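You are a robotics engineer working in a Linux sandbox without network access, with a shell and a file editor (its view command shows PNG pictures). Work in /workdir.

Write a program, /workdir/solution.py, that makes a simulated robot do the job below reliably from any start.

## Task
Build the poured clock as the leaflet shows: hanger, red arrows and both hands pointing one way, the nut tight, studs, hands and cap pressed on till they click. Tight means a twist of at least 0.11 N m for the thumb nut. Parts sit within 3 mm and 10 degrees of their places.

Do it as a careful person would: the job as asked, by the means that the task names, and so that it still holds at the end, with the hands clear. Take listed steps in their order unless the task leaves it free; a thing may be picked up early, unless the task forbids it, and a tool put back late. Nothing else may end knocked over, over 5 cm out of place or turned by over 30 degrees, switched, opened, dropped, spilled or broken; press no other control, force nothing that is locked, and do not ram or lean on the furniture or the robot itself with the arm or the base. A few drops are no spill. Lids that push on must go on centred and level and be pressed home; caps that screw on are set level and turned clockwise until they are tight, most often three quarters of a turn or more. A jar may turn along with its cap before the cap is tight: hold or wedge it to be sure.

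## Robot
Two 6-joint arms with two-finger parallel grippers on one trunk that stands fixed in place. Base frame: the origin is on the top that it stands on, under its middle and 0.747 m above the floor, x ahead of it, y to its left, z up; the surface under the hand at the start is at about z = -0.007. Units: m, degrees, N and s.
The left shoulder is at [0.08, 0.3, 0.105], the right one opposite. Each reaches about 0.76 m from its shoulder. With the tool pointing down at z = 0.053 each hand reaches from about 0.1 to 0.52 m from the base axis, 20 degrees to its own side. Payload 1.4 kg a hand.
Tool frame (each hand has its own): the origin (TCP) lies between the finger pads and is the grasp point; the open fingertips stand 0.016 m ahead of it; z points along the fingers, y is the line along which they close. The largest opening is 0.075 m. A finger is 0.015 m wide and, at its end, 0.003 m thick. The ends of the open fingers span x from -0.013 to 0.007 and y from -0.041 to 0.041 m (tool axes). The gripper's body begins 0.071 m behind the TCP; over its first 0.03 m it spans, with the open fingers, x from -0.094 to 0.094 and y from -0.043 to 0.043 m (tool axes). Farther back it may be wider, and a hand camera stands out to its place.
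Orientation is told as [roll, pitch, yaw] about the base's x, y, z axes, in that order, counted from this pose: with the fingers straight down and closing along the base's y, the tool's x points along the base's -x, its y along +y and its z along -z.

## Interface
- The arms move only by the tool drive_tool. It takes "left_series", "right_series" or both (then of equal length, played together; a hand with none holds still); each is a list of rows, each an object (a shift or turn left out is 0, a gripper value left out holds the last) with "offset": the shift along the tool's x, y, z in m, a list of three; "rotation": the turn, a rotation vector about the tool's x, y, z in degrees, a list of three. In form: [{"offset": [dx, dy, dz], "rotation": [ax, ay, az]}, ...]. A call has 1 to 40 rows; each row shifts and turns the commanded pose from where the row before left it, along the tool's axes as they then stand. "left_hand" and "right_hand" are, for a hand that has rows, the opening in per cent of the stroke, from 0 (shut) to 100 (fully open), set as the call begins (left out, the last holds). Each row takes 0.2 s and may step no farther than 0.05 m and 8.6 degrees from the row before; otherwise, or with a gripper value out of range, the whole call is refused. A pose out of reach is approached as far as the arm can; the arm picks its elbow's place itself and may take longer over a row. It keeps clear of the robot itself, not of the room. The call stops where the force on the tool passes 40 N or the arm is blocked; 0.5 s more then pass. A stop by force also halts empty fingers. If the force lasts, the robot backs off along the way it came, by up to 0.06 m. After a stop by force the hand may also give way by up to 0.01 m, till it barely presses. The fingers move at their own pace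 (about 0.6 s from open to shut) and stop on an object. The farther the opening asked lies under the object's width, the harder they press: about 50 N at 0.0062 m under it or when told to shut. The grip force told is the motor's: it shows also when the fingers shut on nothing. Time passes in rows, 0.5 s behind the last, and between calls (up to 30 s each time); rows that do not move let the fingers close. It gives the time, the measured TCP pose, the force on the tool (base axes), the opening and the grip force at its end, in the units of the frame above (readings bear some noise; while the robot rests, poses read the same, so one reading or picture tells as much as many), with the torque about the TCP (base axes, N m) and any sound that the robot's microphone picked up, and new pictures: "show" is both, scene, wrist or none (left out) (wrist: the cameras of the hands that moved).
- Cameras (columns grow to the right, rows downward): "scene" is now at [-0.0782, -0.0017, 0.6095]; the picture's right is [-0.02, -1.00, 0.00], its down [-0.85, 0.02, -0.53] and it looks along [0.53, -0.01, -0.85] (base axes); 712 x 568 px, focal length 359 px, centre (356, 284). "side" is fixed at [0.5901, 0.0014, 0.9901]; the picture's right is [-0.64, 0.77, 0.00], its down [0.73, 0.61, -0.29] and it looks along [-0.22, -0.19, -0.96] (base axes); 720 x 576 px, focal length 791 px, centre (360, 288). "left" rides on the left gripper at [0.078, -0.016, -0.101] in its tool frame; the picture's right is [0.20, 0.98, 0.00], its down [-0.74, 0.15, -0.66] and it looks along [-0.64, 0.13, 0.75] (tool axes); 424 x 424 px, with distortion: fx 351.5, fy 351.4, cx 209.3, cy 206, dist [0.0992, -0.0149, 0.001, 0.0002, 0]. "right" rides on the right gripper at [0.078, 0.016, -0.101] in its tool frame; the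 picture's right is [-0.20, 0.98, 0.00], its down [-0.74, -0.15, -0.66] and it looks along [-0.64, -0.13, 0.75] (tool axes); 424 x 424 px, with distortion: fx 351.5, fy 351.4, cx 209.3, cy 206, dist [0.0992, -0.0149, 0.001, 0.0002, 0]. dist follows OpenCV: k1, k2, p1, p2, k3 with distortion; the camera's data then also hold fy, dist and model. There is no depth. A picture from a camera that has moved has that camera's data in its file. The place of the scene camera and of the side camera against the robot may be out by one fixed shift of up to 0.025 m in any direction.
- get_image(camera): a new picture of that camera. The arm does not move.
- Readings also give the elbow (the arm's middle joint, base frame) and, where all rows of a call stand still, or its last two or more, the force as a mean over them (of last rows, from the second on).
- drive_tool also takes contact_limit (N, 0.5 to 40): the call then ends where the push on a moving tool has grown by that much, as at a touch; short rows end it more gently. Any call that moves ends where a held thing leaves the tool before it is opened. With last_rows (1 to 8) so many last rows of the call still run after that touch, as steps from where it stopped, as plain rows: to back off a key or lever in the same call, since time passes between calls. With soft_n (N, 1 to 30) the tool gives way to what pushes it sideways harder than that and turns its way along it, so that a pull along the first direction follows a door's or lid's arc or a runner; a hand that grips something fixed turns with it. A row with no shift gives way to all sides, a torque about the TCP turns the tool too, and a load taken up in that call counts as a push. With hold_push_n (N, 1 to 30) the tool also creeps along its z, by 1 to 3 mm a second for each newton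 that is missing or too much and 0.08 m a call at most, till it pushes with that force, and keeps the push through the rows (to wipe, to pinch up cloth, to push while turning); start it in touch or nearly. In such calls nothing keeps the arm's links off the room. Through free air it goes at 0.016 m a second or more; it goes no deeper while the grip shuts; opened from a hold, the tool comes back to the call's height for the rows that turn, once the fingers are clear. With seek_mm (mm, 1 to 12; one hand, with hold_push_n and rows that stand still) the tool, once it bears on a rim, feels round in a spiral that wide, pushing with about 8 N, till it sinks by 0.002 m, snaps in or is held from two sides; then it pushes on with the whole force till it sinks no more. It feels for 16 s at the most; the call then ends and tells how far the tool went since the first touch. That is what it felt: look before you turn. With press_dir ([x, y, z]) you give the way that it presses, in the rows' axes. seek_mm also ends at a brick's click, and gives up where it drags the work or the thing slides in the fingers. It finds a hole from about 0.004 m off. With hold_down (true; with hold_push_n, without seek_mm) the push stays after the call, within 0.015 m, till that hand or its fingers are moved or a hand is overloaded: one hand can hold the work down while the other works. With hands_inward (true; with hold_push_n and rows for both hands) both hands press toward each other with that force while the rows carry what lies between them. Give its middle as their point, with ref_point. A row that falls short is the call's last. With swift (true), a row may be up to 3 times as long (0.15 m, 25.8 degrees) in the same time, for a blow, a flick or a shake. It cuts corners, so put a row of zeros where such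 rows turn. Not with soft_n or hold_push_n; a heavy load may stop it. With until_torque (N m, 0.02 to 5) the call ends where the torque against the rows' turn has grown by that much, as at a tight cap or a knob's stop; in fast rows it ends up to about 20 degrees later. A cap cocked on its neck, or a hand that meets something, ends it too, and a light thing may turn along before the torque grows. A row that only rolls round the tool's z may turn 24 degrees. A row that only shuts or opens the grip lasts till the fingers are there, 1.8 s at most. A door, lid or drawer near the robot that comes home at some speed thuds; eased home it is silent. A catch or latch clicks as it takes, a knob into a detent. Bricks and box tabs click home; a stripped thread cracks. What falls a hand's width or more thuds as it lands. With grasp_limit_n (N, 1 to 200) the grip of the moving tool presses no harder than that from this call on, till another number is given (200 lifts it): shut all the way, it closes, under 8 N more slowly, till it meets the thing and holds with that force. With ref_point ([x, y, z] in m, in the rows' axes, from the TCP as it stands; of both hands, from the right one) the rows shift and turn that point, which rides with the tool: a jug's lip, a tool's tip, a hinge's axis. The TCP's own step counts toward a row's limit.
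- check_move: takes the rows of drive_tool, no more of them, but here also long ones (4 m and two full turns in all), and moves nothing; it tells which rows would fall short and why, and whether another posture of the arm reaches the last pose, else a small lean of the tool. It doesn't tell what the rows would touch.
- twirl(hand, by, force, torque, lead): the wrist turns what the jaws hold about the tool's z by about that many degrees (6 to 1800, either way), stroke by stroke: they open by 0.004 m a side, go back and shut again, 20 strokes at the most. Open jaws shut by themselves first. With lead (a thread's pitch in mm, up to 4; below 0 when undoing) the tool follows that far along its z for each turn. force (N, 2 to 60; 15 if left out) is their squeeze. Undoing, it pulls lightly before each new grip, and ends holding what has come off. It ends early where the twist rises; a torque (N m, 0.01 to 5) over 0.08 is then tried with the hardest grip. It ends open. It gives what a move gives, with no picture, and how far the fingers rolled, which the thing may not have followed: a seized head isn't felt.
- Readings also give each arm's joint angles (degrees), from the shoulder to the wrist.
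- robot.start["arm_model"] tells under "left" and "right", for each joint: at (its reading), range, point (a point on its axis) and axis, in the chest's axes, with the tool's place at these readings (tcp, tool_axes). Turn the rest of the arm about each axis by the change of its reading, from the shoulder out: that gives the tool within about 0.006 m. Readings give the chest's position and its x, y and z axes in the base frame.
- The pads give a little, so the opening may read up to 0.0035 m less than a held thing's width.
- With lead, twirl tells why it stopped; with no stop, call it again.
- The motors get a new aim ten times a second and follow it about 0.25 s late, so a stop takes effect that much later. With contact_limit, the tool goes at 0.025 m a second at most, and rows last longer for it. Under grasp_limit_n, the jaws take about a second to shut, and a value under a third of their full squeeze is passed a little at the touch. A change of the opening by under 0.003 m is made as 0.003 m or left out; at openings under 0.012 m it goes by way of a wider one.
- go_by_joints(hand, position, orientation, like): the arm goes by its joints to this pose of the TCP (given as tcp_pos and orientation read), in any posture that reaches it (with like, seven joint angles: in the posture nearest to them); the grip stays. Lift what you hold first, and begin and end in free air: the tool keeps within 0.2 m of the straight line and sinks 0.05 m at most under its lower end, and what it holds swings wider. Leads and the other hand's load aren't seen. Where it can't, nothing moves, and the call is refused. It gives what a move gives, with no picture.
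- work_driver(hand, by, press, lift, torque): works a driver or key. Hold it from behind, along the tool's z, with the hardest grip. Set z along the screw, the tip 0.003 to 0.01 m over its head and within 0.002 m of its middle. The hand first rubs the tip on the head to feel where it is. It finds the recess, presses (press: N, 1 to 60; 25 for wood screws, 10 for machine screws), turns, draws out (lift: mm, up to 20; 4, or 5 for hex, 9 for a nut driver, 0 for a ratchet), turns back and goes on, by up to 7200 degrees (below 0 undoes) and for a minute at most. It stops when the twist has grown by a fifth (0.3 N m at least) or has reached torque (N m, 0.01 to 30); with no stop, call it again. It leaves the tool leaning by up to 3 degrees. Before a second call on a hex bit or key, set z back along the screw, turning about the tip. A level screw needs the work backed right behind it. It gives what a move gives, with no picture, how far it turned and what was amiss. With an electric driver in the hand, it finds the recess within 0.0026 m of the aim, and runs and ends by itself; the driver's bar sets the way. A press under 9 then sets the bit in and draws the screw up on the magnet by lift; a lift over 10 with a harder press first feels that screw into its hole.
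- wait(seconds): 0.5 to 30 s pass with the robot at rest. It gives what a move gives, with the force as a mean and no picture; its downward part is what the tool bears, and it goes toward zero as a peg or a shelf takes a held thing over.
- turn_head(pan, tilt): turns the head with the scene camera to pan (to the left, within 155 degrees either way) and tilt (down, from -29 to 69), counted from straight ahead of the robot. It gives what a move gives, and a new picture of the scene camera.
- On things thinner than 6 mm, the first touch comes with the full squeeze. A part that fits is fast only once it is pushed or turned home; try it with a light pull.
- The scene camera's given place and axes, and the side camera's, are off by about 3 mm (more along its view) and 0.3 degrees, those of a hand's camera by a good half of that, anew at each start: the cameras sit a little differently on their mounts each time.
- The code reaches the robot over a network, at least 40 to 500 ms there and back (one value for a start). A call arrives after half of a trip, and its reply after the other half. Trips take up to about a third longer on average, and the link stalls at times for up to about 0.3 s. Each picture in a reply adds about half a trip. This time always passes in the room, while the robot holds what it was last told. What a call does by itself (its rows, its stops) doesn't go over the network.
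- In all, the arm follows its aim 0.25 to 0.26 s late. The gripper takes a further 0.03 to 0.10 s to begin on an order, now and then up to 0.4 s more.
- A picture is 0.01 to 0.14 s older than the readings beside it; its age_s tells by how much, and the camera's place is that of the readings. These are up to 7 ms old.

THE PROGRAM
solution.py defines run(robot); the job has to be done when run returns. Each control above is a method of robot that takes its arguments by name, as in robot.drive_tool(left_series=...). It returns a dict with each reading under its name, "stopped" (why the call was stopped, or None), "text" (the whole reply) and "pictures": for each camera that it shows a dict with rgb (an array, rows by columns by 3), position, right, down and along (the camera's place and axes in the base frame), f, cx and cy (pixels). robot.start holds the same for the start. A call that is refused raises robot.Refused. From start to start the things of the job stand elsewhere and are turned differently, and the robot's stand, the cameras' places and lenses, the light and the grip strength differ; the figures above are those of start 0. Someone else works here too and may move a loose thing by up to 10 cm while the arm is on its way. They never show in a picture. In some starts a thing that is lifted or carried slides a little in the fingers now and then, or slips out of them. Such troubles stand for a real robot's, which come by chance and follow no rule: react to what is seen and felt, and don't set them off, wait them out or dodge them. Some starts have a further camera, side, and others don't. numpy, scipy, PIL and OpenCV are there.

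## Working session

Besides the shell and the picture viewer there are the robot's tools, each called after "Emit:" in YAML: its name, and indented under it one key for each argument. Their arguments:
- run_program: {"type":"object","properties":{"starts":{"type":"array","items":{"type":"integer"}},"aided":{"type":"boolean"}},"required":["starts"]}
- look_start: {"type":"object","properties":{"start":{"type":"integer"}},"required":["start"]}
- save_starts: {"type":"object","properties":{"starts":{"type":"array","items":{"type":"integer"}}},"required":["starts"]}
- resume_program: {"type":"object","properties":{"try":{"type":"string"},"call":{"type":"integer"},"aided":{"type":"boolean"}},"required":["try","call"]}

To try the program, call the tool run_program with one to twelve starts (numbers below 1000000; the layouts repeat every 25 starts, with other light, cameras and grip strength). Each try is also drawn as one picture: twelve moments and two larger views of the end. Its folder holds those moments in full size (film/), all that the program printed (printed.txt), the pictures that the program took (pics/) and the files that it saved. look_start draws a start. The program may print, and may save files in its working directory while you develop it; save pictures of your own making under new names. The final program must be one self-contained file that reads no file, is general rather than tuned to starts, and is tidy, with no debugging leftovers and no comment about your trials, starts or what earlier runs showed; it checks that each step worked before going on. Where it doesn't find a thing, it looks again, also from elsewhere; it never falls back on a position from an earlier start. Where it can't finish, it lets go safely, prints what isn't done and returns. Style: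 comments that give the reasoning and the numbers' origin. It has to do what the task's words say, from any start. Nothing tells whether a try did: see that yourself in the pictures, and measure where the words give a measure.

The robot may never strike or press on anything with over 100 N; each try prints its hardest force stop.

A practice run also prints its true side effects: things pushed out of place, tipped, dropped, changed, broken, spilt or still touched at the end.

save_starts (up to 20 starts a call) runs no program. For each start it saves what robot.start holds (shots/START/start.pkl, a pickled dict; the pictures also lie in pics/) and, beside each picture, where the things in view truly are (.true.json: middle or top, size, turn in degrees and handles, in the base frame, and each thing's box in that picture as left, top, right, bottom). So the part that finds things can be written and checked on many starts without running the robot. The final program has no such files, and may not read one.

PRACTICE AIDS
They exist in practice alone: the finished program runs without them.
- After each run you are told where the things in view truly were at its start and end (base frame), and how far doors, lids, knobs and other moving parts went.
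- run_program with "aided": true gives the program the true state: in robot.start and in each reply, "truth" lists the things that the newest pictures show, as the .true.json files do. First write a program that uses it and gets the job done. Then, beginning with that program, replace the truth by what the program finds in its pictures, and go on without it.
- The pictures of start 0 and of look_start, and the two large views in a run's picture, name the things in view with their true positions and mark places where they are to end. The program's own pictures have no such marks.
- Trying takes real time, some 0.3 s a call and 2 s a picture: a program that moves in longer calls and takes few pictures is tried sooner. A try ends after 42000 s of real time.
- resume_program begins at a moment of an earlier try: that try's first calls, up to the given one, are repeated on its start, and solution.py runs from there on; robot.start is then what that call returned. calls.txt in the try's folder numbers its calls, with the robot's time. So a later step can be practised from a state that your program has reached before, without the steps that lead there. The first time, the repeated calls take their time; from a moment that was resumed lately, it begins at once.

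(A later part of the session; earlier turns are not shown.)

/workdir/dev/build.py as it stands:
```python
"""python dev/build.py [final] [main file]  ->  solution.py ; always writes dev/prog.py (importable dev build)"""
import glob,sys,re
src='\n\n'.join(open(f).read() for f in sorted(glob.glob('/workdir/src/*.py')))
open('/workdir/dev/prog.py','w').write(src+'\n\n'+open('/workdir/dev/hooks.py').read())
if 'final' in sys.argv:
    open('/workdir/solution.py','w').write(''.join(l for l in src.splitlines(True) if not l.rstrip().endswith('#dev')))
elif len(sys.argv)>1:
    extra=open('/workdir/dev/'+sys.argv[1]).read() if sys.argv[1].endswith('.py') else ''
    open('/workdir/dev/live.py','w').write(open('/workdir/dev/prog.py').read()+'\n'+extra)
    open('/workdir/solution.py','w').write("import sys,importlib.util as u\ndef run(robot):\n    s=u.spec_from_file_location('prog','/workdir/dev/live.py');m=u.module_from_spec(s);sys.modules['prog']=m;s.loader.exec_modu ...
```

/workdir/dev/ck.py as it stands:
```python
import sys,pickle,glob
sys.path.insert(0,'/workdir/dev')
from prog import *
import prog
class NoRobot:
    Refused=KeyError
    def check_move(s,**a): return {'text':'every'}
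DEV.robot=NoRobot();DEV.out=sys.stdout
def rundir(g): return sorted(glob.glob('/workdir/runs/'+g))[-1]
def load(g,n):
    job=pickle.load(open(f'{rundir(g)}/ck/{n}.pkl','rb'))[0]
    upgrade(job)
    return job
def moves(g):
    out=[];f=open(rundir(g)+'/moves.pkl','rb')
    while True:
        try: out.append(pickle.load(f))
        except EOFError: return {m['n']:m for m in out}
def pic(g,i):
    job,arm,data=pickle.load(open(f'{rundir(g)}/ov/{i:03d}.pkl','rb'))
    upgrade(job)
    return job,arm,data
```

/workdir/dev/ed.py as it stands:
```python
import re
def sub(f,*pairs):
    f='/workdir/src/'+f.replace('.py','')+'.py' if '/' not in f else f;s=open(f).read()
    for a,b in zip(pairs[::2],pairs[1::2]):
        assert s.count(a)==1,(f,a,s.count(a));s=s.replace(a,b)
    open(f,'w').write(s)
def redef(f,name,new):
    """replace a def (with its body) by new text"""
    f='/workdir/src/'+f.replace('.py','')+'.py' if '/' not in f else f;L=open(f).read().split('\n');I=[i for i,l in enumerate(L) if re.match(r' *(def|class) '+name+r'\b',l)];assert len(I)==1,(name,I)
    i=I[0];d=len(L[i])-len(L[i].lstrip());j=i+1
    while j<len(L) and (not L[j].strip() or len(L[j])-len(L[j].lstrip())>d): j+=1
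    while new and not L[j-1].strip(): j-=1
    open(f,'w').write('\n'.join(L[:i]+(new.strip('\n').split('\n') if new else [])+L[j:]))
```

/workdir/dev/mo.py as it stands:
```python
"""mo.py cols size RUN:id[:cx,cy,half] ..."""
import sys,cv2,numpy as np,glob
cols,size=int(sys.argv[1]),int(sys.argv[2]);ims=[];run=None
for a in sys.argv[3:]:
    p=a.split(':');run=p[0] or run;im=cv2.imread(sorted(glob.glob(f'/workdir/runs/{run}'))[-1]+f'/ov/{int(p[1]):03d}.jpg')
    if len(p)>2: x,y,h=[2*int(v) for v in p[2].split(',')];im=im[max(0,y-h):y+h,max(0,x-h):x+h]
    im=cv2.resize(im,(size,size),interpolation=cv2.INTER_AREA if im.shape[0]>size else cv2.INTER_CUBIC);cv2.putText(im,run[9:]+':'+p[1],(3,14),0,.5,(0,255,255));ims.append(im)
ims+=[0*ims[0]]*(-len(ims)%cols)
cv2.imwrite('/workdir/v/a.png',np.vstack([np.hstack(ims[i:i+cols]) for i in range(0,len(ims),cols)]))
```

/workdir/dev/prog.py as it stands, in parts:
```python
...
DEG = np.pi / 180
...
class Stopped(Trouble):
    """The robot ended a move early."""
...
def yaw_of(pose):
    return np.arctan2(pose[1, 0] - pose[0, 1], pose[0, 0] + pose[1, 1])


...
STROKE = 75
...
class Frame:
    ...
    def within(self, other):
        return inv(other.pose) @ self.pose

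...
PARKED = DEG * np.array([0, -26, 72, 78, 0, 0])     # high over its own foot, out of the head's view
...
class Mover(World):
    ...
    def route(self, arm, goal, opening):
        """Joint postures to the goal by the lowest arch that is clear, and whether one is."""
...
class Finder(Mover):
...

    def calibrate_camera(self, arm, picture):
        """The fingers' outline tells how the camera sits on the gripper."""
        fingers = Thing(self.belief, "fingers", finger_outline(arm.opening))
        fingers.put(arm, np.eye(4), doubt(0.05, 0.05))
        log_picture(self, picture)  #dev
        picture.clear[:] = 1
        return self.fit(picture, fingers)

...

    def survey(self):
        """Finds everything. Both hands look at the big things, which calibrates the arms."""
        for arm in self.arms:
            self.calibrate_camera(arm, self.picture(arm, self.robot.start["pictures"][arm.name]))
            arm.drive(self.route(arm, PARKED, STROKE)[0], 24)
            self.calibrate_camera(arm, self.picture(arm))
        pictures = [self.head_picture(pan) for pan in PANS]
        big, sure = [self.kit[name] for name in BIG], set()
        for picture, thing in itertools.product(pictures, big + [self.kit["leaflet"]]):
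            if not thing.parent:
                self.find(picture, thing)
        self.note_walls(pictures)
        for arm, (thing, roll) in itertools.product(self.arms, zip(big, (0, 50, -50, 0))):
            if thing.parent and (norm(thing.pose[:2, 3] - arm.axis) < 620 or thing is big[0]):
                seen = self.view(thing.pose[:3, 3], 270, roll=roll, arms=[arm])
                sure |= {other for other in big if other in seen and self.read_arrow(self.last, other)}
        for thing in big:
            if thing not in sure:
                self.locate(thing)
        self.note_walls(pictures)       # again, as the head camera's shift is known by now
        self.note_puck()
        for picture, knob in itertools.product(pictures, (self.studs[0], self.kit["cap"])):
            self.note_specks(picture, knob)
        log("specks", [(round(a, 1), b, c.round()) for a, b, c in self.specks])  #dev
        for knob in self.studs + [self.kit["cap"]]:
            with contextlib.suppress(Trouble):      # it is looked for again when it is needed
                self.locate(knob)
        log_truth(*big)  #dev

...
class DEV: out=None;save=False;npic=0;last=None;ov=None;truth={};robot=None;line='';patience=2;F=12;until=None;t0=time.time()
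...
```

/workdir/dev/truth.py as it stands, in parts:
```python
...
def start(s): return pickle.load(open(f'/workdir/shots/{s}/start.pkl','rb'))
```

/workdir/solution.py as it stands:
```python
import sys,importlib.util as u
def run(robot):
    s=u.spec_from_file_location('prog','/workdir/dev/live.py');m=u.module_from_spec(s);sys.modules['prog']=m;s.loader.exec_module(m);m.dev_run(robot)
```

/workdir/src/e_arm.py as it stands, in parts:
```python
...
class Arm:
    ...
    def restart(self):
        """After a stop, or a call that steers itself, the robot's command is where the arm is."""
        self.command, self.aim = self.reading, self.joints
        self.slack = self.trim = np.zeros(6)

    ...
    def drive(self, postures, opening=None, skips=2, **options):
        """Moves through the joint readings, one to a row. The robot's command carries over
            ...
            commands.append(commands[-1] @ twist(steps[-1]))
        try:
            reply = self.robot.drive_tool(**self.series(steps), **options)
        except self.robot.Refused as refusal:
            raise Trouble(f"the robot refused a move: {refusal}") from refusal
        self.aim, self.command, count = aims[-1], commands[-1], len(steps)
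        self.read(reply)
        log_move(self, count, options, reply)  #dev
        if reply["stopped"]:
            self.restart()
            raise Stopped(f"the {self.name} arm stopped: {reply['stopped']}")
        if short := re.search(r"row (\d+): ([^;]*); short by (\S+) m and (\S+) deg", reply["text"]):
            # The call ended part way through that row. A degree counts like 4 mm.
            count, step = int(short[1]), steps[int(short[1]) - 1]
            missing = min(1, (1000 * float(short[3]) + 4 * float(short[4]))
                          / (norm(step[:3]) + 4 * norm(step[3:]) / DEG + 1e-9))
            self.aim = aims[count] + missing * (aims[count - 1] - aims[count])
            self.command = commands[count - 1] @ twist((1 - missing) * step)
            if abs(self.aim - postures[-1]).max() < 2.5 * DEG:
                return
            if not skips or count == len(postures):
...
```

```bash
cd /workdir/dev; ./E <<'X'
from ed import *
sub('e_arm','''        if reply["stopped"]:
            self.restart()
            raise Stopped(f"the {self.name} arm stopped: {reply['stopped']}")
        if short := re.search(r"row (\\d+): ([^;]*); short by (\\S+) m and (\\S+) deg", reply["text"]):
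''','''        reach = " ".join(str(reply[key]) for key in reply if "out of reach" in key)
        short = re.search(r"row (\\d+): ([^;]*); short by ([\\d.]+) m and ([\\d.]+) deg", reach)
        if reply["stopped"] or reach and not short:
            self.restart()
            raise Stopped(f"the {self.name} arm stopped: {reply['stopped'] or reach}")
        if short:
''')
sub('h_search','''    def survey(self):
        """Finds everything. Both hands look at the big things, which calibrates the arms."""
        for arm in self.arms:
            self.calibrate_camera(arm, self.picture(arm, self.robot.start["pictures"][arm.name]))
            arm.drive(self.route(arm, PARKED, STROKE)[0], 24)
            self.calibrate_camera(arm, self.picture(arm))
''','''    def survey(self):
        """Finds everything. Both hands look at the big things, which calibrates the arms."""
        for arm in self.arms:
            self.calibrate_camera(arm)
            arm.drive(self.route(arm, PARKED, STROKE)[0], 24)
            self.calibrate_camera(arm)
''','''    def calibrate_camera(self, arm, picture):
        """The fingers' outline tells how the camera sits on the gripper."""
''','''    def calibrate_camera(self, arm):
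        """The fingers' outline tells how the camera sits on the gripper."""
        picture = self.picture(arm)
''')
X
python build.py run
```

```text
(no output)
```

Emit:
run_program:
  starts: [5,20,9,17,28,36,40,44]
  aided: true

```text
start 5: the program ran to its end; ended at 1346 s after 812 calls; force stops 0; side effects: none; picture: runs/062_start5/film.png
truly, at the start (base frame, m): clock holder middle [0.343, 0.05, 0.008], turned 71.0 degrees; clock movement middle [0.141, 0.056, 0.02], turned -71.0 degrees; steel hanger middle [0.37, -0.14, 0.01], turned -80.0 degrees; rubber washer middle [0.233, -0.164, 0.011], turned -170.0 degrees; poured dial middle [0.355, 0.321, 0.029], turned -172.0 degrees; steel washer middle [0.242, -0.213, 0.011], turned -170.0 degrees; thumb nut middle [0.251, -0.263, 0.014], turned -170.0 degrees; hour stud middle [0.333, -0.221, 0.006], turned -79.0 degrees; hour stud middle [0.119, 0.138, -0.001], turned 83.0 degrees; hour stud middle [0.114, -0.037, -0.001], turned -140.0 degrees; hour stud middle [0.132, -0.107, -0.001], turned -28.0 degrees; hour hand middle [0.399, -0.201, 0.013], turned 100.0 degrees; minute hand middle [0.394, -0.252, 0.013], turned 100.0 degrees; red cap middle [0.061, -0.057, -0.002], turned 136.0 degrees; wooden puck middle [0.355, 0.321, 0.009], turned 148.0 degrees; parts board middle [0.328, -0.208, 0.004], turned -80.0 degrees
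truly, at the end (base frame, m): clock holder middle [0.343, 0.05, 0.008], turned 71.0 degrees; clock movement middle [0.354, 0.046, 0.032], turned 71.0 degrees; steel hanger middle [0.333, 0.055, 0.021], turned 66.0 degrees; rubber washer middle [0.354, 0.046, 0.023], turned -162.0 degrees; poured dial middle [0.354, 0.047, 0.027], turned 72.0 degrees; steel washer middle [0.354, 0.046, 0.031], turned -131.0 degrees; thumb nut middle [0.354, 0.046, 0.035], turned -126.0 degrees; hour stud middle [0.297, 0.065, 0.032], turned 45.0 degrees; hour stud middle [0.373, 0.104, 0.032], turned 105.0 degrees; hour stud middle [0.411, 0.028, 0.032], turned -98.0 degrees; hour stud middle [0.335, -0.01, 0.032], turned -56.0 degrees; hour hand middle [0.339, 0.051, 0.046], turned 72.0 degrees; minute hand middle [0.326, 0.056, 0.052], turned 71.0 degrees; red cap middle [0.354, 0.046, 0.062], turned 117.0 degrees; wooden puck middle [0.354, 0.321, 0.009], turned 147.0 degrees; parts board middle [0.327, -0.208, 0.004], turned -80.0 degrees
the right hand does not get to where it is sent
The clock is built.

start 20: the program ran to its end; ended at 893 s after 588 calls; force stops 0; side effects: none; picture: runs/062_start20/film.png
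truly, at the start (base frame, m): clock holder middle [0.496, -0.216, 0.015], turned -40.0 degrees; clock movement middle [0.148, -0.194, 0.027], turned 162.0 degrees; steel hanger middle [0.615, -0.357, 0.017], turned -44.0 degrees; rubber washer middle [0.518, -0.457, 0.018], turned -134.0 degrees; poured dial middle [0.3, -0.035, 0.036], turned -72.0 degrees; steel washer middle [0.554, -0.492, 0.018], turned -134.0 degrees; thumb nut middle [0.59, -0.527, 0.021], turned -134.0 degrees; hour stud middle [0.66, -0.251, 0.006], turned -15.0 degrees; hour stud middle [0.361, -0.185, 0.006], turned -158.0 degrees; hour stud middle [0.731, -0.499, 0.006], turned -61.0 degrees; hour stud middle [0.647, -0.299, 0.006], turned 136.0 degrees; hour hand middle [0.674, -0.39, 0.02], turned 136.0 degrees; minute hand middle [0.7, -0.435, 0.02], turned 136.0 degrees; red cap middle [0.293, -0.258, 0.005], turned 109.0 degrees; wooden puck middle [0.3, -0.035, 0.016], turned -112.0 degrees; leaflet middle [0.578, 0.024, 0.131], turned -43.0 degrees
truly, at the end (base frame, m): clock holder middle [0.496, -0.216, 0.015], turned -40.0 degrees; clock movement middle [0.488, -0.225, 0.039], turned -40.0 degrees; steel hanger middle [0.503, -0.207, 0.028], turned -41.0 degrees; rubber washer middle [0.487, -0.225, 0.03], turned -101.0 degrees; poured dial middle [0.487, -0.225, 0.034], turned -40.0 degrees; steel washer middle [0.487, -0.226, 0.038], turned -102.0 degrees; thumb nut middle [0.488, -0.225, 0.042], turned -110.0 degrees; hour stud middle [0.441, -0.187, 0.039], turned -43.0 degrees; hour stud middle [0.448, -0.271, 0.039], turned -175.0 degrees; hour stud middle [0.741, -0.496, 0.005], turned -68.0 degrees; hour stud middle [0.533, -0.264, 0.039], turned 106.0 degrees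; hour hand middle [0.674, -0.39, 0.02], turned 136.0 degrees; minute hand middle [0.7, -0.435, 0.02], turned 136.0 degrees; red cap middle [0.293, -0.258, 0.005], turned 109.0 degrees
the fingers did not close on the stud
no hand can take the stud
no hand can take the stud
Stopping: the stud could not be put in its place.
Not done: stud, hour hand, minute hand, cap

start 9: the program ran to its end; ended at 944 s after 501 calls; force stops 0; side effects: none; picture: runs/062_start9/film.png
truly, at the start (base frame, m): clock holder middle [0.396, 0.152, 0.011], turned -81.0 degrees; clock movement middle [0.357, -0.009, 0.023], turned 31.0 degrees; steel hanger middle [0.589, 0.178, 0.013], turned 5.0 degrees; rubber washer middle [0.6, 0.039, 0.014], turned -85.0 degrees; poured dial middle [0.178, 0.102, 0.032], turned -10.0 degrees; steel washer middle [0.65, 0.044, 0.013], turned -85.0 degrees; thumb nut middle [0.7, 0.048, 0.016], turned -85.0 degrees; hour stud middle [0.767, 0.088, 0.001], turned 66.0 degrees; hour stud middle [0.78, 0.02, 0.001], turned -53.0 degrees; hour stud middle [0.546, 0.159, 0.001], turned -168.0 degrees; hour stud middle [0.739, -0.033, 0.001], turned 143.0 degrees; hour hand middle [0.652, 0.201, 0.016], turned -175.0 degrees; minute hand middle [0.703, 0.191, 0.016], turned -175.0 degrees; red cap middle [0.602, -0.04, 0.0], turned -101.0 degrees; leaflet middle [0.418, 0.397, 0.127], turned 9.0 degrees; parts board middle [0.653, 0.129, 0.007], turned 5.0 degrees
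truly, at the end (base frame, m): clock holder middle [0.396, 0.152, 0.011], turned -81.0 degrees; clock movement middle [0.384, 0.15, 0.035], turned -81.0 degrees; steel hanger middle [0.408, 0.151, 0.024], turned -85.0 degrees; rubber washer middle [0.384, 0.15, 0.026], turned -114.0 degrees; poured dial middle [0.384, 0.149, 0.03], turned -85.0 degrees; steel washer middle [0.384, 0.15, 0.033], turned -83.0 degrees; thumb nut middle [0.384, 0.15, 0.038], turned -127.0 degrees; hour stud middle [0.767, 0.088, 0.001], turned 66.0 degrees; hour stud middle [0.78, 0.02, 0.001], turned -53.0 degrees; hour stud middle [0.546, 0.159, 0.001], turned -168.0 degrees; hour stud middle [0.739, -0.033, 0.001], turned 143.0 degrees; hour hand middle [0.652, 0.201, 0.016], turned -175.0 degrees; minute hand middle [0.703, 0.191, 0.016], turned -175.0 degrees; red cap middle [0.602, -0.04, 0.0], turned -101.0 degrees; leaflet middle [0.418, 0.397, 0.127], turned 9.0 degrees; wooden puck middle [0.178, 0.102, 0.012], turned -50.0 degrees
the left hand does not get to where it is sent
the thumb nut suits no place as it was held
no hand can take the stud
no hand can take the stud
no hand can take the stud
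Stopping: the stud could not be put in its place.
Not done: stud, stud, stud, stud, hour hand, minute hand, cap

start 17: the program ran to its end; ended at 478 s after 330 calls; force stops 0; side effects: none; picture: runs/062_start17/film.png
truly, at the start (base frame, m): clock holder middle [0.499, 0.112, 0.015], turned -77.0 degrees; clock movement middle [0.527, -0.05, 0.027], turned 76.0 degrees; steel hanger middle [0.685, 0.218, 0.017], turned -1.0 degrees; rubber washer middle [0.682, 0.079, 0.018], turned -91.0 degrees; poured dial middle [0.24, 0.07, 0.036], turned -37.0 degrees; steel washer middle [0.732, 0.078, 0.017], turned -91.0 degrees; thumb nut middle [0.782, 0.076, 0.02], turned -91.0 degrees; hour stud middle [0.829, 0.169, 0.013], turned 27.0 degrees; hour stud middle [0.592, 0.264, 0.005], turned 58.0 degrees; hour stud middle [0.641, 0.065, 0.005], turned -31.0 degrees; hour hand middle [0.751, 0.234, 0.019], turned 179.0 degrees; minute hand middle [0.801, 0.219, 0.019], turned 179.0 degrees; leaflet middle [0.461, 0.382, 0.131], turned 4.0 degrees; wooden puck middle [0.24, 0.07, 0.016], turned -77.0 degrees
truly, at the end (base frame, m): clock holder middle [0.499, 0.112, 0.015], turned -77.0 degrees; clock movement middle [0.487, 0.109, 0.039], turned -78.0 degrees; steel hanger middle [0.685, 0.218, 0.017], turned -1.0 degrees; rubber washer middle [0.682, 0.079, 0.018], turned -91.0 degrees; poured dial middle [0.24, 0.07, 0.036], turned -37.0 degrees; steel washer middle [0.732, 0.078, 0.017], turned -91.0 degrees; thumb nut middle [0.782, 0.076, 0.02], turned -91.0 degrees; hour stud middle [0.829, 0.169, 0.013], turned 27.0 degrees; hour stud middle [0.592, 0.264, 0.005], turned 58.0 degrees; hour stud middle [0.641, 0.065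, 0.005], turned -31.0 degrees; hour stud middle [0.898, 0.125, 0.005], turned -31.0 degrees; hour hand middle [0.751, 0.234, 0.019], turned 179.0 degrees; minute hand middle [0.801, 0.219, 0.019], turned 179.0 degrees; red cap middle [0.655, -0.084, 0.004], turned -48.0 degrees; leaflet middle [0.461, 0.382, 0.131], turned 4.0 degrees; wooden puck middle [0.24, 0.07, 0.016], turned -77.0 degrees
no hand can take the hanger
no hand can take the hanger
no hand can take the hanger
Stopping: the hanger could not be put in its place.
Not done: hanger, rubber washer, dial, steel washer, thumb nut, stud, stud, stud, stud, hour hand, minute hand, cap

start 28: the program ran to its end; ended at 1083 s after 649 calls; force stops 0; side effects: none; picture: runs/062_start28/film.png
truly, at the start (base frame, m): clock holder middle [0.32, -0.21, 0.014], turned -42.0 degrees; clock movement middle [0.096, -0.11, 0.026], turned 154.0 degrees; steel hanger middle [0.549, -0.205, 0.016], turned -52.0 degrees; rubber washer middle [0.44, -0.291, 0.017], turned -142.0 degrees; poured dial middle [0.206, -0.007, 0.035], turned -69.0 degrees; steel washer middle [0.471, -0.331, 0.016], turned -142.0 degrees; thumb nut middle [0.502, -0.37, 0.019], turned -142.0 degrees; hour stud middle [0.58, -0.136, 0.004], turned -84.0 degrees; hour stud middle [0.484, -0.109, 0.004], turned 158.0 degrees; hour stud middle [0.677, -0.195, 0.004], turned 171.0 degrees; hour stud middle [0.481, -0.435, 0.004], turned 32.0 degrees; hour hand middle [0.603, -0.246, 0.019], turned 128.0 degrees; minute hand middle [0.623, -0.293, 0.019], turned 128.0 degrees; parts board middle [0.544, -0.286, 0.01], turned -52.0 degrees; wooden puck middle [0.206, -0.007, 0.015], turned -109.0 degrees; leaflet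 middle [0.553, 0.095, 0.13], turned -38.0 degrees
truly, at the end (base frame, m): clock holder middle [0.32, -0.21, 0.014], turned -42.0 degrees; clock movement middle [0.311, -0.219, 0.038], turned -42.0 degrees; steel hanger middle [0.328, -0.202, 0.027], turned -44.0 degrees; rubber washer middle [0.311, -0.219, 0.029], turned -128.0 degrees; poured dial middle [0.311, -0.218, 0.033], turned -44.0 degrees; steel washer middle [0.311, -0.219, 0.036], turned -131.0 degrees; thumb nut middle [0.311, -0.219, 0.041], turned -115.0 degrees; hour stud middle [0.353, -0.176, 0.038], turned -97.0 degrees; hour stud middle [0.354, -0.26, 0.038], turned 143.0 degrees; hour stud middle [0.268, -0.176, 0.038], turned 156.0 degrees; hour stud middle [0.269, -0.261, 0.038], turned 8.0 degrees; hour hand middle [0.322, -0.207, 0.051], turned -43.0 degrees; minute hand middle [0.332, -0.197, 0.058], turned -44.0 degrees; red cap middle [0.311, -0.219, 0.067], turned -96.0 degrees
the hanger is not seen where it should be
The clock is built.

start 36: the program ran to its end; ended at 1170 s after 796 calls; force stops 0; side effects: none; picture: runs/062_start36/film.png
truly, at the start (base frame, m): clock holder middle [0.339, 0.116, 0.013], turned -8.0 degrees; clock movement middle [0.167, 0.135, 0.025], turned 83.0 degrees; steel hanger middle [0.41, -0.124, 0.015], turned -94.0 degrees; rubber washer middle [0.271, -0.113, 0.016], turned 176.0 degrees; poured dial middle [0.301, 0.3, 0.034], turned -152.0 degrees; steel washer middle [0.267, -0.163, 0.015], turned 176.0 degrees; thumb nut middle [0.264, -0.213, 0.018], turned 176.0 degrees; hour stud middle [0.437, -0.314, 0.003], turned -77.0 degrees; hour stud middle [0.207, -0.246, 0.003], turned 128.0 degrees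; hour stud middle [0.189, 0.021, 0.003], turned 81.0 degrees; hour stud middle [0.165, -0.023, 0.003], turned -116.0 degrees; hour hand middle [0.423, -0.19, 0.017], turned 86.0 degrees; minute hand middle [0.405, -0.238, 0.017], turned 86.0 degrees; red cap middle [0.216, -0.054, 0.002], turned 72.0 degrees; wooden puck middle [0.301, 0.3, 0.014], turned 168.0 degrees; parts board middle [0.351, -0.179, 0.009], turned -94.0 degrees
truly, at the end (base frame, m): clock holder middle [0.339, 0.116, 0.013], turned -8.0 degrees; clock movement middle [0.338, 0.104, 0.037], turned -8.0 degrees; steel hanger middle [0.342, 0.128, 0.026], turned -11.0 degrees; rubber washer middle [0.338, 0.104, 0.028], turned -152.0 degrees; poured dial middle [0.338, 0.104, 0.032], turned -11.0 degrees; steel washer middle [0.338, 0.104, 0.035], turned -172.0 degrees; thumb nut middle [0.338, 0.104, 0.04], turned -164.0 degrees; hour stud middle [0.397, 0.093, 0.037], turned -30.0 degrees; hour stud middle [0.326, 0.046, 0.037], turned -164.0 degrees; hour stud middle [0.35, 0.163, 0.037], turned 119.0 degrees; hour stud middle [0.279, 0.116, 0.037], turned -86.0 degrees; hour hand middle [0.34, 0.12, 0.05], turned -9.0 degrees; minute hand middle [0.342, 0.134, 0.057], turned -8.0 degrees; red cap middle [0.338, 0.104, 0.066], turned 103.0 degrees; wooden puck middle [0.301, 0.3, 0.014], turned 168.0 degrees; parts board middle [0.351, -0.179, 0.009], turned -94.0 degrees
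the dial is not seen where it was set down
The clock is built.

start 40: the program ran to its end; ended at 1230 s after 747 calls; force stops 0; side effects: none; picture: runs/062_start40/film.png
truly, at the start (base frame, m): clock holder middle [0.455, -0.176, 0.016], turned -131.0 degrees; clock movement middle [0.313, -0.241, 0.028], turned -136.0 degrees; steel hanger middle [0.608, -0.267, 0.018], turned -38.0 degrees; rubber washer middle [0.522, -0.377, 0.019], turned -128.0 degrees; poured dial middle [0.26, 0.018, 0.037], turned -64.0 degrees; steel washer middle [0.562, -0.408, 0.018], turned -128.0 degrees; thumb nut middle [0.601, -0.438, 0.022], turned -128.0 degrees; hour stud middle [0.752, -0.44, 0.006], turned -51.0 degrees; hour stud middle [0.625, -0.486, 0.014], turned 173.0 degrees; hour stud middle [0.738, -0.355, 0.006], turned -109.0 degrees; hour stud middle [0.667, -0.493, 0.006], turned -32.0 degrees; hour hand middle [0.67, -0.293, 0.021], turned 142.0 degrees; minute hand middle [0.701, -0.335, 0.021], turned 142.0 degrees; red cap middle [0.187, -0.229, 0.006], turned -34.0 degrees; parts board middle [0.622, -0.347, 0.012], turned -38.0 degrees; leaflet middle [0.641, -0.028, 0.132], turned -39.0 degrees
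truly, at the end (base frame, m): clock holder middle [0.455, -0.176, 0.016], turned -131.0 degrees; clock movement middle [0.446, -0.169, 0.04], turned -131.0 degrees; steel hanger middle [0.464, -0.185, 0.029], turned -133.0 degrees; rubber washer middle [0.446, -0.169, 0.031], turned -105.0 degrees; poured dial middle [0.446, -0.17, 0.035], turned -134.0 degrees; steel washer middle [0.446, -0.169, 0.038], turned -99.0 degrees; thumb nut middle [0.446, -0.169, 0.043], turned -103.0 degrees; hour stud middle [0.403, -0.128, 0.04], turned -19.0 degrees; hour stud middle [0.405, -0.213, 0.04], turned -151.0 degrees; hour stud middle [0.488, -0.126, 0.04], turned -52.0 degrees; hour stud middle [0.49, -0.211, 0.04], turned -7.0 degrees; hour hand middle [0.458, -0.18, 0.054], turned -131.0 degrees; minute hand middle [0.468, -0.189, 0.06], turned -132.0 degrees; red cap middle [0.446, -0.169, 0.07], turned -155.0 degrees
The clock is built.

start 44: the program ran to its end; ended at 1425 s after 891 calls; force stops 0; side effects: none; picture: runs/062_start44/film.png
truly, at the start (base frame, m): clock holder middle [0.317, 0.087, 0.012], turned 91.0 degrees; clock movement middle [0.119, 0.063, 0.024], turned 37.0 degrees; steel hanger middle [0.365, -0.125, 0.014], turned -80.0 degrees; rubber washer middle [0.228, -0.148, 0.015], turned -170.0 degrees; poured dial middle [0.28, 0.299, 0.033], turned -110.0 degrees; steel washer middle [0.236, -0.197, 0.014], turned -170.0 degrees; thumb nut middle [0.245, -0.246, 0.017], turned -170.0 degrees; hour stud middle [0.318, -0.171, 0.01], turned 156.0 degrees; hour stud middle [0.165, -0.02, 0.002], turned 99.0 degrees; hour stud middle [0.173, -0.119, 0.002], turned 9.0 degrees; hour stud middle [0.48,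 -0.233, 0.002], turned -128.0 degrees; hour hand middle [0.393, -0.186, 0.016], turned 100.0 degrees; minute hand middle [0.388, -0.237, 0.016], turned 100.0 degrees; red cap middle [0.119, 0.356, 0.001], turned 112.0 degrees; parts board middle [0.322, -0.193, 0.008], turned -80.0 degrees; leaflet middle [0.549, 0.111, 0.128], turned -84.0 degrees
truly, at the end (base frame, m): clock holder middle [0.317, 0.087, 0.012], turned 91.0 degrees; clock movement middle [0.329, 0.088, 0.036], turned 91.0 degrees; steel hanger middle [0.307, 0.083, 0.025], turned 102.0 degrees; rubber washer middle [0.33, 0.089, 0.027], turned -148.0 degrees; poured dial middle [0.329, 0.087, 0.031], turned 108.0 degrees; steel washer middle [0.329, 0.088, 0.034], turned -116.0 degrees; thumb nut middle [0.329, 0.088, 0.039], turned -122.0 degrees; hour stud middle [0.386, 0.106, 0.036], turned -167.0 degrees; hour stud middle [0.311, 0.145, 0.036], turned 146.0 degrees; hour stud middle [0.272, 0.069, 0.036], turned 37.0 degrees; hour stud middle [0.347, 0.03, 0.036], turned -161.0 degrees; hour hand middle [0.314, 0.084, 0.049], turned 104.0 degrees; minute hand middle [0.3, 0.08, 0.056], turned 105.0 degrees; red cap middle [0.329, 0.088, 0.065], turned -163.0 degrees; wooden puck middle [0.282, 0.296, 0.013], turned -149.0 degrees; parts board middle [0.322, -0.193, 0.008], turned -81.0 degrees
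the hanger is not seen where it should be
The clock is built.
```

```bash
cd /workdir/dev; ./G 062_start44 'held movement' 'put dial' pt mov,hol,han | cut -c1-190 | head -70
```

```text
== held movement call 156 real 172s
p48:move(198 .80 m0.7) move(196 .88 m0.4) hold(164 .88 m1.7) hang(67 .85 m0.7) hang(70 .86 m0.8)
p49:move(197 .77 m0.5) move(199 .81 m0.5) hold(166 .83 m1.1) hang(72 .85 m0.9) hang(71 .86 m1)
p50:move(196 .71 m0.4) move(198 .78 m0.4) hold(167 .86 m1) hang(73 .90 m1.1) [-0.4 -0.1 5.9] ~
p51:move(168 .77 m0.6) move(168 .80 m0.3) hold(160 .90 m1.6) hang(77 .84 m1) hang(76 .87 m0.9) [-0.5 0.0 0.1]
p52:move(169 .79 m0.3) move(166 .84 m0.2) hold(158 .89 m0.9) hang(73 .78 m0.8) hang(73 .85 m0.9) [-0.1 -0.4 0.3]
p53:hold(224 .96 m0.5) move(191 .90 m1.1) hang(70 .91 m0.3)
movement [330 88 36] yaw 91 tilt 0 | est [331.1 84.2 35.5] yaw 91.3 tilt 0.2
== put movement call 173 real 195s
plan hanger left lean 8 way 0 tip 0 cost 2.8 pick 0 1 stations
p54:hang!(155 .57 m1.2) hang(151 .68 m1.9)
TROUBLE the hanger is not seen where it should be
== trouble call 175 real 200s
p55:hold(405 .94 m1) move(156 .95 m1.4)
p56:hang(69 1.00 m0.2)
p57:hang(147 .87 m1.1) hang(148 .87 m1.1)
plan hanger left lean 8 way 0 tip 0 cost 5.8 pick 0 1 stations
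p58:hang(150 .78 m1.6) hang(154 .70 m1.7)
p59:hang!(147 .56 m1.5) hang!(148 .53 m1.2)
p60:hang(149 .62 m1.6) hang!(150 .48 m1.1)
p61:hang(127 .84 m2.5)
in hand [0.51 -0.74 -1.74 -2.24 0.3 -0.56]
hanger [364 -121 47] yaw -81 tilt 0 | est [365 -125.8 43.2] yaw -80.9 tilt 2.1
== held hanger call 193 real 225s
p62:hold(270 .92 m0.8) hang(130 .72 m0.6) hang(130 .80 m1.4) move(59 .81 m3.5) move(55 .85 m1.3)
p63:hold(271 .93 m1.6) hang(129 .74 m0.4) hang(126 .83 m1.3) move(57 .79 m1.1) move(64 .66 m1)
p64:hold(272 .95 m0.5) hang(129 .75 m0.4) hang(129 .80 m1.2) move(59 .75 m0.9) move(59 .64 m0.9)
p65:hold(271 .94 m0.5) hang(129 .74 m0.4) hang(128 .84 m1) move(70 .71 m0.8) move(73 .75 m0.9) [0.8 0.3 33.4]
p66:hold(276 .93 m1) hang(129 .74 m0.3) hang(129 .76 m0.5) move(83 .67 m0.5) move!(89 .60 m1.3) [0.3 -0.0 24.4]
p67:hold(269 .88 m1.1) hang(128 .77 m0.5) hang(126 .82 m0.5) move(104 .65 m0.9) move(101 .69 m0.9) [0.5 -0.1 19.4] ~
p68:hold(251 .95 m1.7) move!(126 .43 m1.4) move(129 .76 m3.8)* hang(115 .80 m0.4) hang(114 .82 m0.3) [1.3 1.0 8.9]
p69:hold(247 .96 m0.9) move!(140 .25 m4.2) move(134 .88 m3)* hang(120 .82 m0.3) hang(121 .78 m0.2) [0.0 -0.2 3.2]
p70:hold(281 .96 m0.6) hang(148 .89 m2.3) move(130 .90 m2)
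hanger [305 85 25] yaw 94 tilt 0 | est [307.1 81.9 24.4] yaw 94.6 tilt 0.2
== put hanger call 212 real 269s
plan rubber washer right lean 20 way 12 tip 0 cost 0.4 pick 0 1 stations
p71:hold(100 .95 m0.7) hang(18 .94 m1.3)
p72:hold(85 .94 m1.2) hang(26 .73 m1.2)
p73:hold(80 .93 m0.5)
p74:hold(120 .95 m0.6) move(69 .80 m1.4) move(73 .78 m1.2) hang!(54 .65 m1) hang(53 .74 m1.2)
in hand [-0.39 1.16 0.65 0.25 0.04 0.04]
rubber washer [228 -148 49] yaw -170 tilt 0 | est [229.4 -152 48.8] yaw -80.3 tilt 0.3
== held rubber washer call 228 real 284s
p75:hold(222 .87 m0.7) move(128 .84 m1.4) hang(69 .75 m0.8) hang(69 .72 m0.5)
p76:hold(214 .99 m0.9) move(110 .84 m1.2) hang(90 .83 m1.2) hang(90 .79 m0.9)
p77:hold(216 .95 m1.4) move(120 .87 m0.9) hang(85 .79 m0.5) hang(86 .81 m0.5)
p78:hold(208 .94 m0.6) move(103 .79 m1.3) move(105 .82 m0.7) hang(101 .88 m0.8) [-1.2 0.0 33.8]
p79:hold(224 .94 m1.3) hang(119 .87 m1.1) hang(120 .86 m1) move(93 .72 m0.9) move(99 .76 m0.7) [-1.0 0.3 23.8]
p80:hold(229 .94 m1) hang(134 .84 m0.5) hang(134 .82 m0.5) move(90 .76 m0.7) move(90 .78 m0.5) [-0.9 0.2 20.4] ~
p81:hold(223 .94 m2.5) hang!(127 .20 m3.3) hang(130 .81 m2)* move!(92 .41 m2) move(95 .82 m2.1)* [0.3 -0.8 14.6]
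p82:hold(221 .92 m1.7) hang(119 .76 m1.3) hang(123 .80 m1.6) move(115 .78 m0.5) move(110 .78 m0.3) [0.3 0.0 6.1]
p83:hold(227 .98 m0.8) move(126 .87 m1.5) hang!(29 .79 m0.4)
rubber washer [331 87 27] yaw -158 tilt 0 | est [332.5 84 26.8] yaw -68.2 tilt 0.2
== put rubber washer call 248 real 322s
plan dial right lean 90 way 24 tip 5 cost 16.3 pick 2 2 stations
p84:
p85:
p86:
p87:
p88:hold(269 .94 m0.3)
p89:
dial [277 303 69] yaw -114 tilt 29 | est [277.4 299.7 69.4] yaw -109.6 tilt 28.6
== held dial call 262 real 340s
p90:
p91:hold!(39 .62 m0.4) hold!(40 .57 m0.2)
p92:
p93:hold!(36 .61 m0.6) hold!(36 .58 m0.2)
p94:
p95:hold(35 .71 m0.6) hold(34 .76 m0.2)
p96:
```

```bash
cd /workdir/dev; ./G 062_start44 'put rubber' 'held stud' t | grep -v "^thumb nut\|^ *\[" | cut -c1-130 | head -64; ./E <<'X'
from ck import *
DEV.out=None
for n in sorted(int(f.split('/')[-1][:-4]) for f in glob.glob('/workdir/runs/062_start44/ck/*')):
    j=load('062_start44',n);m=j.kit['movement']
    if m.parent is j.kit['holder']: print(n,round(yaw_of(m.within(m.parent))/DEG,1),end='; ')
X
```

```text
== put rubber washer call 248 real 322s
plan dial right lean 90 way 24 tip 5 cost 16.3 pick 2 2 stations
dial [277 303 69] yaw -114 tilt 29 | est [277.4 299.7 69.4] yaw -109.6 tilt 28.6
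== held dial call 262 real 340s [2.2 -0.1 0.1]
dial [286 306 33] yaw -172 tilt 0 | est [284.2 302.3 32.9] yaw -172 tilt 0.1
== put dial call 287 real 374s
plan dial right lean 90 way 30 tip 5 cost 6.4 pick 1.9 1 stations
dial [283 306 65] yaw -171 tilt 29 | est [283.7 303 65] yaw -173.7 tilt 29
== held dial call 304 real 394s [2.4 2 34.0] [1.9 2.6 30.8] ~ [1.3 1.3 14.4] [1.7 1.7 14.4]
dial [329 87 31] yaw 89 tilt 0 | est [331.4 82.8 30.2] yaw 88.9 tilt 0.2
== put dial call 333 real 458s
spin -2.6
dial [329 87 31] yaw 89 tilt 0 | est [331.4 82.8 30.2] yaw 88.9 tilt 0.2
spin -1.8
dial [329 87 31] yaw 92 tilt 0 | est [328.9 83.9 30.9] yaw 92.3 tilt 0.2
plan steel washer right lean 20 way 10 tip 0 cost 1.1 pick 0 1 stations
in hand [0.23 -0.22 -0.07 0.18 -0.44 0.13]
steel washer [237 -195 48] yaw -171 tilt 0 | est [239.1 -199.5 47.5] yaw -80.4 tilt 1
== held steel washer call 366 real 498s [-0.2 0.5 19.2] [0.8 1.5 12.6] [0.9 1.8 12.5] ~ [0.7 1.3 12.7] ledge 0.1 [-0.7 0.6 4.5] [-
steel washer [329 88 34] yaw -131 tilt 0 | est [329.2 84.9 33.7] yaw -38.5 tilt 0.1
== put steel washer call 386 real 559s
plan thumb nut right lean 20 way 8 tip 0 cost 0.4 pick 0 1 stations
in hand [0.26 0.11 0.44 -1.03 -0.42 -0.2]
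== held thumb nut call 402 real 574s [1.1 0.1 18.6] [0.7 -0.6 7.1] [1.4 0.2 5.2] ~ [-1.1 -0.3 0.5]
== put thumb nut call 420 real 617s
stroke 0 0 height 6.2 drift -9.7
dial [330 87 31] yaw 92 tilt 0 | est [330 83.7 30.5] yaw 92.3 tilt 0.1
spin -9.7
dial [330 87 31] yaw 92 tilt 0 | est [330 83.7 30.5] yaw 92.3 tilt 0.1
spin -3.6
dial [330 87 31] yaw 100 tilt 0 | est [329.6 83.9 30.7] yaw 99.7 tilt 0.1
spin 2.8
dial [330 87 31] yaw 106 tilt 0 | est [329.6 84 30.8] yaw 106.5 tilt 0.1
stroke 200 0 height 6.4 drift 2.7
dial [330 87 31] yaw 106 tilt 0 | est [329.8 84 30.7] yaw 106.3 tilt 0.1
stroke 448 0 height 5.5 drift 1.7
dial [329 87 31] yaw 105 tilt 0 | est [329.2 83.8 30.7] yaw 105.3 tilt 0.1
stroke 696 0 height 4.7 drift 0.1
dial [329 87 31] yaw 104 tilt 0 | est [329.2 83.8 30.7] yaw 104.1 tilt 0.1
stroke 944 0 height 4.1 drift -0.4
dial [329 87 31] yaw 104 tilt 0 | est [329.3 84.1 30.7] yaw 104.1 tilt 0.1
stroke 1192 0 height 3.6 drift -1.6
dial [329 87 31] yaw 103 tilt 0 | est [329.6 84.2 30.7] yaw 102.6 tilt 0.1
stroke 1440 0 height 3 drift -2.7
dial [330 87 31] yaw 101 tilt 0 | est [329.7 84.4 30.7] yaw 101.5 tilt 0.1
stroke 1688 0 height 2.5 drift -3
dial [329 87 31] yaw 101 tilt 0 | est [329.4 84.4 30.7] yaw 101.4 tilt 0.1
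stroke 1936 0 height 2 drift -3.8
dial [329 87 31] yaw 101 tilt 0 | est [329.5 84.4 30.8] yaw 100.8 tilt 0.1
stroke 2184 0 height 1.3 drift -4.6
dial [329 87 31] yaw 100 tilt 0 | est [329.4 84.2 30.8] yaw 100.4 tilt 0.1
spin -4.6
dial [329 87 31] yaw 100 tilt 0 | est [329.4 84.2 30.8] yaw 100.4 tilt 0.1
spin 1.9
dial [329 87 31] yaw 107 tilt 0 | est [329.3 83.6 30.9] yaw 107.1 tilt 0.2
stroke 2384 0 height 1.1 drift 1.9
dial [329 87 31] yaw 107 tilt 0 | est [329.4 83.5 30.9] yaw 107 tilt 0.2
stroke 2576 1 height 0.6 drift 2.1
dial [329 87 31] yaw 107 tilt 0 | est [329.6 83.6 30.9] yaw 106.7 tilt 0.2
stroke 2676 2 height 0.5 drift 2
dial [330 87 31] yaw 107 tilt 0 | est [329.9 83.6 30.9] yaw 106.9 tilt 0.2
plan stud left lean 4 way 29 tip 0 cost 0.1 pick 0 4 stations
in hand [0.58 -0.36 0.77 0.03 -0.24 -0.09]
stud [165 -20 28] yaw 99 tilt 1 | est [165.4 -24.8 27.3] yaw -0.1 tilt 0.3
173 -0.3; 175 -0.3; 193 -0.2; 212 0.1; 228 0.0; 248 -0.0; 262 -0.0; 287 -0.0; 304 -0.0; 333 -0.0; 366 2.7; 386 10.1; 402 10.0; 420 11.5; 585 13.5; 602 14.0; 616 14.0; 632 14.5; 659 14.5; 681 14.0; 694 14.0; 711 13.1; 720 13.2; 738 13.3; 747 13.3; 769 13.0; 817 13.0; 886 12.9; 
```

```bash
cd /workdir/dev; for s in 28 36 5 9; do grep -B5 -m2 TROUBLE ../runs/062_start$s/log.txt | cut -c1-200; echo; done; ./E mo.py 3 424 062_start44:54 :59 :57
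```

```text
   TRUE movement [ 311. -219.   38.] z [ 9. 66.] yaw -43.0 tilt 0 | est [ 319.3 -216.2   38.4] yaw -42.6 tilt 0.1
== put movement call 106 real 123s cpu 15s
plan hanger right lean 20 way 0 tip 0 cost 1.2 pick 0.2 1 stations
  c107 r 14r at [ 542.  -214.6   58.8] lag [ 0.3 -0.8 -1.8] F [-3. -0. -1.] op 41.0 {'right_hand': 54.666666666666664}  
   p36:  boar(139 0.86 0.9 m0.9) hang!(129 0.74 0.0 m1.1) hang!(135 0.73 0.0 m1.0) minu(68 0.82 0.9 m2.1) hour(74 0.96 0.5 m1.1)
TROUBLE the hanger is not seen where it should be

  c308 r 20r at [ 277.5 -309.3  388.8] lag [-3.8  1.8  3.1] F [0. 2. 3.] op 31.5   
  c310 l 10r at [240.3 289.4 159.7] lag [-0.3 -0.8 -3. ] F [2. 0. 1.] op 74.9 {'left_hand': 100.0}  
   p106:  dial!(393 0.24 0.9 m5.7) dial(369 0.64 1.0 m4.7) hold(130 0.91 0.9 m0.9) hang(22 0.82 0.5 m1.1)
  c313 l 4r at [226.6 273.  148.4] lag [-0.8 -0.1 -1.8] F [1. 1. 1.] op 74.9 {'left_hand': 100.0}  
   p107:  dial!(409 0.35 0.9 m7.0) dial!(400 0.47 0.9 m4.5) hold(78 0.92 0.9 m0.5) dial!(394 0.23 0.4 m2.5)
TROUBLE the dial is not seen where it was set down

   p82:  dial!(156 0.53 0.3 m3.4) dial!(156 0.56 0.2 m2.1) puck(32 0.81 0.5 m0.8) puck(33 0.94 0.5 m0.5)*
   miss [ -4.78   0.8  -13.37]
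  c248 r 3r at [396.5 271.5  51. ] lag [-12.9   3.2 -25.6] F [ 1. -0.  2.] op 31.4   {'the right forearm leant on something, up to 6 N': ''}
   p83:  dial!(157 0.51 0.2 m3.0) dial!(162 0.53 0.3 m2.2) puck(32 0.94 0.5 m0.8)
   miss [ -4.17   0.5  -12.02]
TROUBLE the right hand does not get to where it is sent

   p114:  boar(77 0.94 0.7 m0.5) thum!(57 0.75 -0.2 m1.6) thum!(57 0.77 -0.2 m0.8) stud(45 1.00 0.1 m0.5) stud!(19 0.68 0.2 m0.1)
   miss [ 0.68 -0.39  4.64]
  c275 l 2r at [692.2  47.5  24. ] lag [ 2.9  0.3 14.3] F [-2.  1. -1.] op 33.5   
   p115:  boar(79 0.95 0.7 m0.9) thum!(59 0.73 -0.2 m1.4) thum!(59 0.73 -0.2 m0.7) stud(46 1.00 0.1 m0.5) stud!(17 0.76 0.1 m0.4)
   miss [ 1.09 -0.55  4.31]
TROUBLE the left hand does not get to where it is sent
--
  c304 l 2r at [230.5 200.6  15.7] lag [ 0.3 -1.2 -6.5] F [-0. -0.  5.] op 21.8   
   touch -0.8
  c305 l 2r at [230.6 201.   16. ] lag [ 1.6 -1.6 -0.3] F [-1.  0. -1.] op 21.8   
  c306 l 3r at [231.  200.1  15.7] lag [-0.  -0.  -1.8] F [ 0. -0.  0.] op 33.7 {'left_hand': 44.666666666666664}  
  c309 l 10r at [231.  200.1  71.7] lag [ 1.3 -0.1  1.5] F [ 0. -0. -0.] op 33.7   
TROUBLE the thumb nut suits no place as it was held
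```

View /workdir/v/a.png

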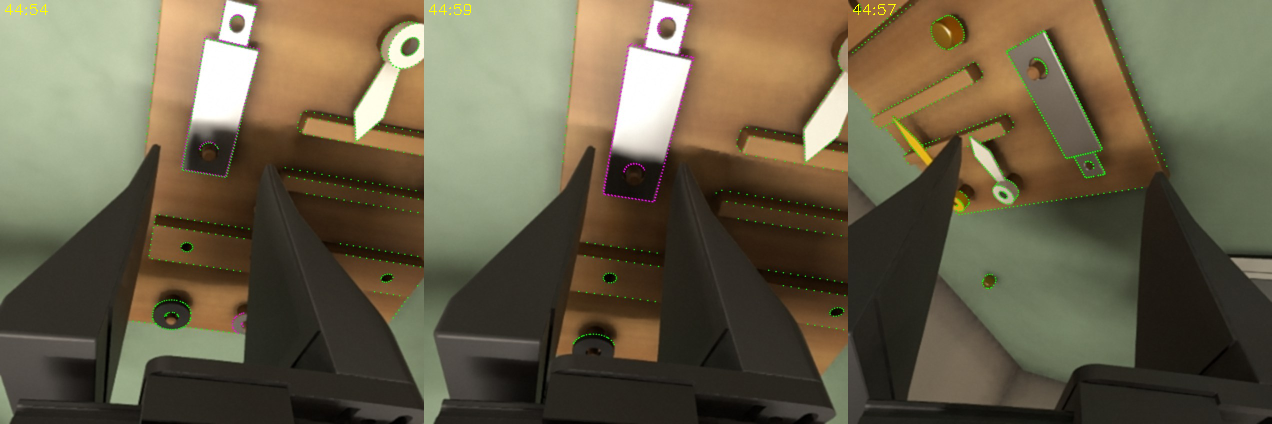

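```bash
cd /workdir/dev; ./G 062_start5 'put rubber' 'trouble call' cpmt dia,puc,hol | cut -c1-170; echo; ./G 062_start36 'put rubber' 'plan steel' pt dia,hol | cut -c1-170 | tail -32; ./E mo.py 4 330 062_start5:75 :78 :83 062_start36:103 :105 :106 :107 :108
```

```text
== put rubber washer call 229 real 285s
plan dial right lean 90 way 30 tip 0 cost 7.9 pick 1.8 1 stations
route arch 1 crowding 0.3 rows 24.1
c232 r 27r at [406 237.8 46.2] lag [-1.8 -2.8 -3.6] F [-0 1 1] op 31.2 
p75:dial(188 .90 m1) puck(36 .75 m0.8) puck(35 .74 m0.6)
c234 r 2r at [399.6 247.9 45.1] lag [-0.4 -0.5 -1.3] F [-1 -1 1] op 31.2
p76:dial(190 .85 m1.4) dial(190 .89 m0.9) puck(35 .86 m0.5) miss [-0.5 -1.1 0.0]
c236 r 4r at [403 267.1 53.5] lag [-12.5 5.7 -16.6] F [0 -3 1] op 31.4 {'the right forearm leant on something, up to 4 N': ''}
p77:dial!(169 .50 m1.7) dial!(157 .52 m1.7) puck(30 .80 m1.4) puck!(30 .73 m0.9) miss [-12.6 5.5 -14.9]
c238 r 3r at [402.8 268 54.7] lag [-16.7 4.8 -25.1] F [0 -2 2] op 31.4 {'the right forearm leant on something, up to 6 N': ''}
p78:dial!(171 .51 m2.9) dial!(173 .48 m2.6) puck(31 .81 m1.3) puck(32 .91 m0.6) miss [-11.7 4.4 -15.9]
c240 r 3r at [401.8 268.9 54.5] lag [-17.5 6.2 -25.9] F [1 -1 2] op 31.4 {'the right forearm leant on something, up to 8 N': ''}
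p79:dial!(167 .49 m3.5) dial!(157 .54 m1.8) puck(32 .94 m0.6) miss [-9.7 2.9 -15.8]
c242 r 3r at [398.3 269.7 52.3] lag [-15.5 5.1 -26.8] F [0 -2 3] op 31.4 {'the right forearm leant on something, up to 8 N': ''}
p80:dial!(158 .53 m2.8) dial!(158 .48 m2.3) puck(32 .88 m0.9) miss [-6.5 2.1 -14.2]
c244 r 3r at [398.4 270.9 52.4] lag [-14.7 3.8 -26.7] F [2 -2 2] op 31.4 {'the right forearm leant on something, up to 7 N': ''}
p81:dial!(159 .57 m1.9) dial!(161 .55 m0.9) puck(32 .84 m0.3) puck(32 .88 m0.4) miss [-6.2 1.1 -13.4]
c246 r 3r at [397.1 271.1 52.2] lag [-13.5 3.5 -26.5] F [2 -0 2] op 31.4 {'the right forearm leant on something, up to 7 N': ''}
p82:dial!(156 .53 m3.4) dial!(156 .56 m2.1) puck(32 .81 m0.8) puck(33 .94 m0.5)* miss [-4.7 0.8 -13.3]
c248 r 3r at [396.5 271.5 51] lag [-12.9 3.2 -25.6] F [1 -0 2] op 31.4 {'the right forearm leant on something, up to 6 N': ''}
p83:dial!(157 .51 m3) dial!(162 .53 m2.2) puck(32 .94 m0.8) miss [-4.1 0.5 -12.0]
TROUBLE the right hand does not get to where it is sent
== trouble call 249 real 328s

p112:dial(373 .97 m0.8) hold(104 .85 m1)
dial [292 319 34] yaw -33 tilt 0 | est [304.8 315.7 33.4] yaw -33.2 tilt 0
plan dial right lean 90 way 9 tip 2 cost 3.9 pick 1.8 1 stations
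p113:dial(139 .91 m0.6)
p114:dial(147 .90 m1.7) dial(144 .91 m0.6)
p115:dial(151 .94 m0.5)
p116:dial(144 .88 m1) dial(148 .86 m0.6)
p117:dial(163 .87 m0.6) dial(164 .86 m0.5)
p118:hold(162 .99 m0.4) dial(111 .85 m1.6)
p119:dial(75 .99 m2.8)
dial [294 316 58] yaw -34 tilt 21 | est [306.9 313.9 57.5] yaw -33.4 tilt 20.7
== held dial call 356 real 417s
p120:hold(185 .91 m0.8) dial(168 .83 m1.5)
p121:hold(160 .84 m2.3) dial(84 .98 m0.9)
p122:hold(170 .88 m0.2) dial(171 .79 m0.7) dial(166 .84 m1.6)
p123:hold(188 .74 m1) hold(191 .73 m0.8) dial(80 .99 m0.6)
p124:hold(170 .89 m0.3) dial(162 .80 m1.1) dial(169 .83 m0.9)
p125:hold(192 .72 m0.7) hold(184 .72 m0.6) dial(82 .96 m0.4)
p126:hold(170 .89 m0.2) dial(169 .81 m0.2) dial(170 .82 m0.1)
p127:hold(188 .77 m1.1) hold(186 .74 m0.8) dial(82 .99 m0.4)
p128:dial(163 .83 m0.9) hold(161 .91 m0.4)
p129:hold(190 .75 m1) hold(191 .74 m0.7) dial(79 .97 m0.3) [-0.3 0.4 32.8]
p130:dial(166 .83 m0.3) hold(162 .90 m0.3)
p131:hold(197 .69 m0.8) hold!(195 .55 m0.8) dial(79 .99 m0.2) [-0.4 0.4 22.9]
p132:hold(165 .88 m0.1) dial(167 .78 m0.3) dial(168 .79 m0.2)
p133:hold(181 .72 m1) hold(183 .73 m0.3) dial(78 .97 m0.3) [-0.4 -0.0 11.9]
p134:dial(158 .92 m1.1)
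dial [336 103 32] yaw -6 tilt 0 | est [348.1 98.7 31.6] yaw -6.7 tilt 0.1
== put dial call 384 real 472s
spin 1.4
dial [336 103 32] yaw -6 tilt 0 | est [348.1 98.7 31.6] yaw -6.7 tilt 0.1
plan steel washer right lean 20 way 13 tip 0 cost 1.2 pick 0 1 stations
```

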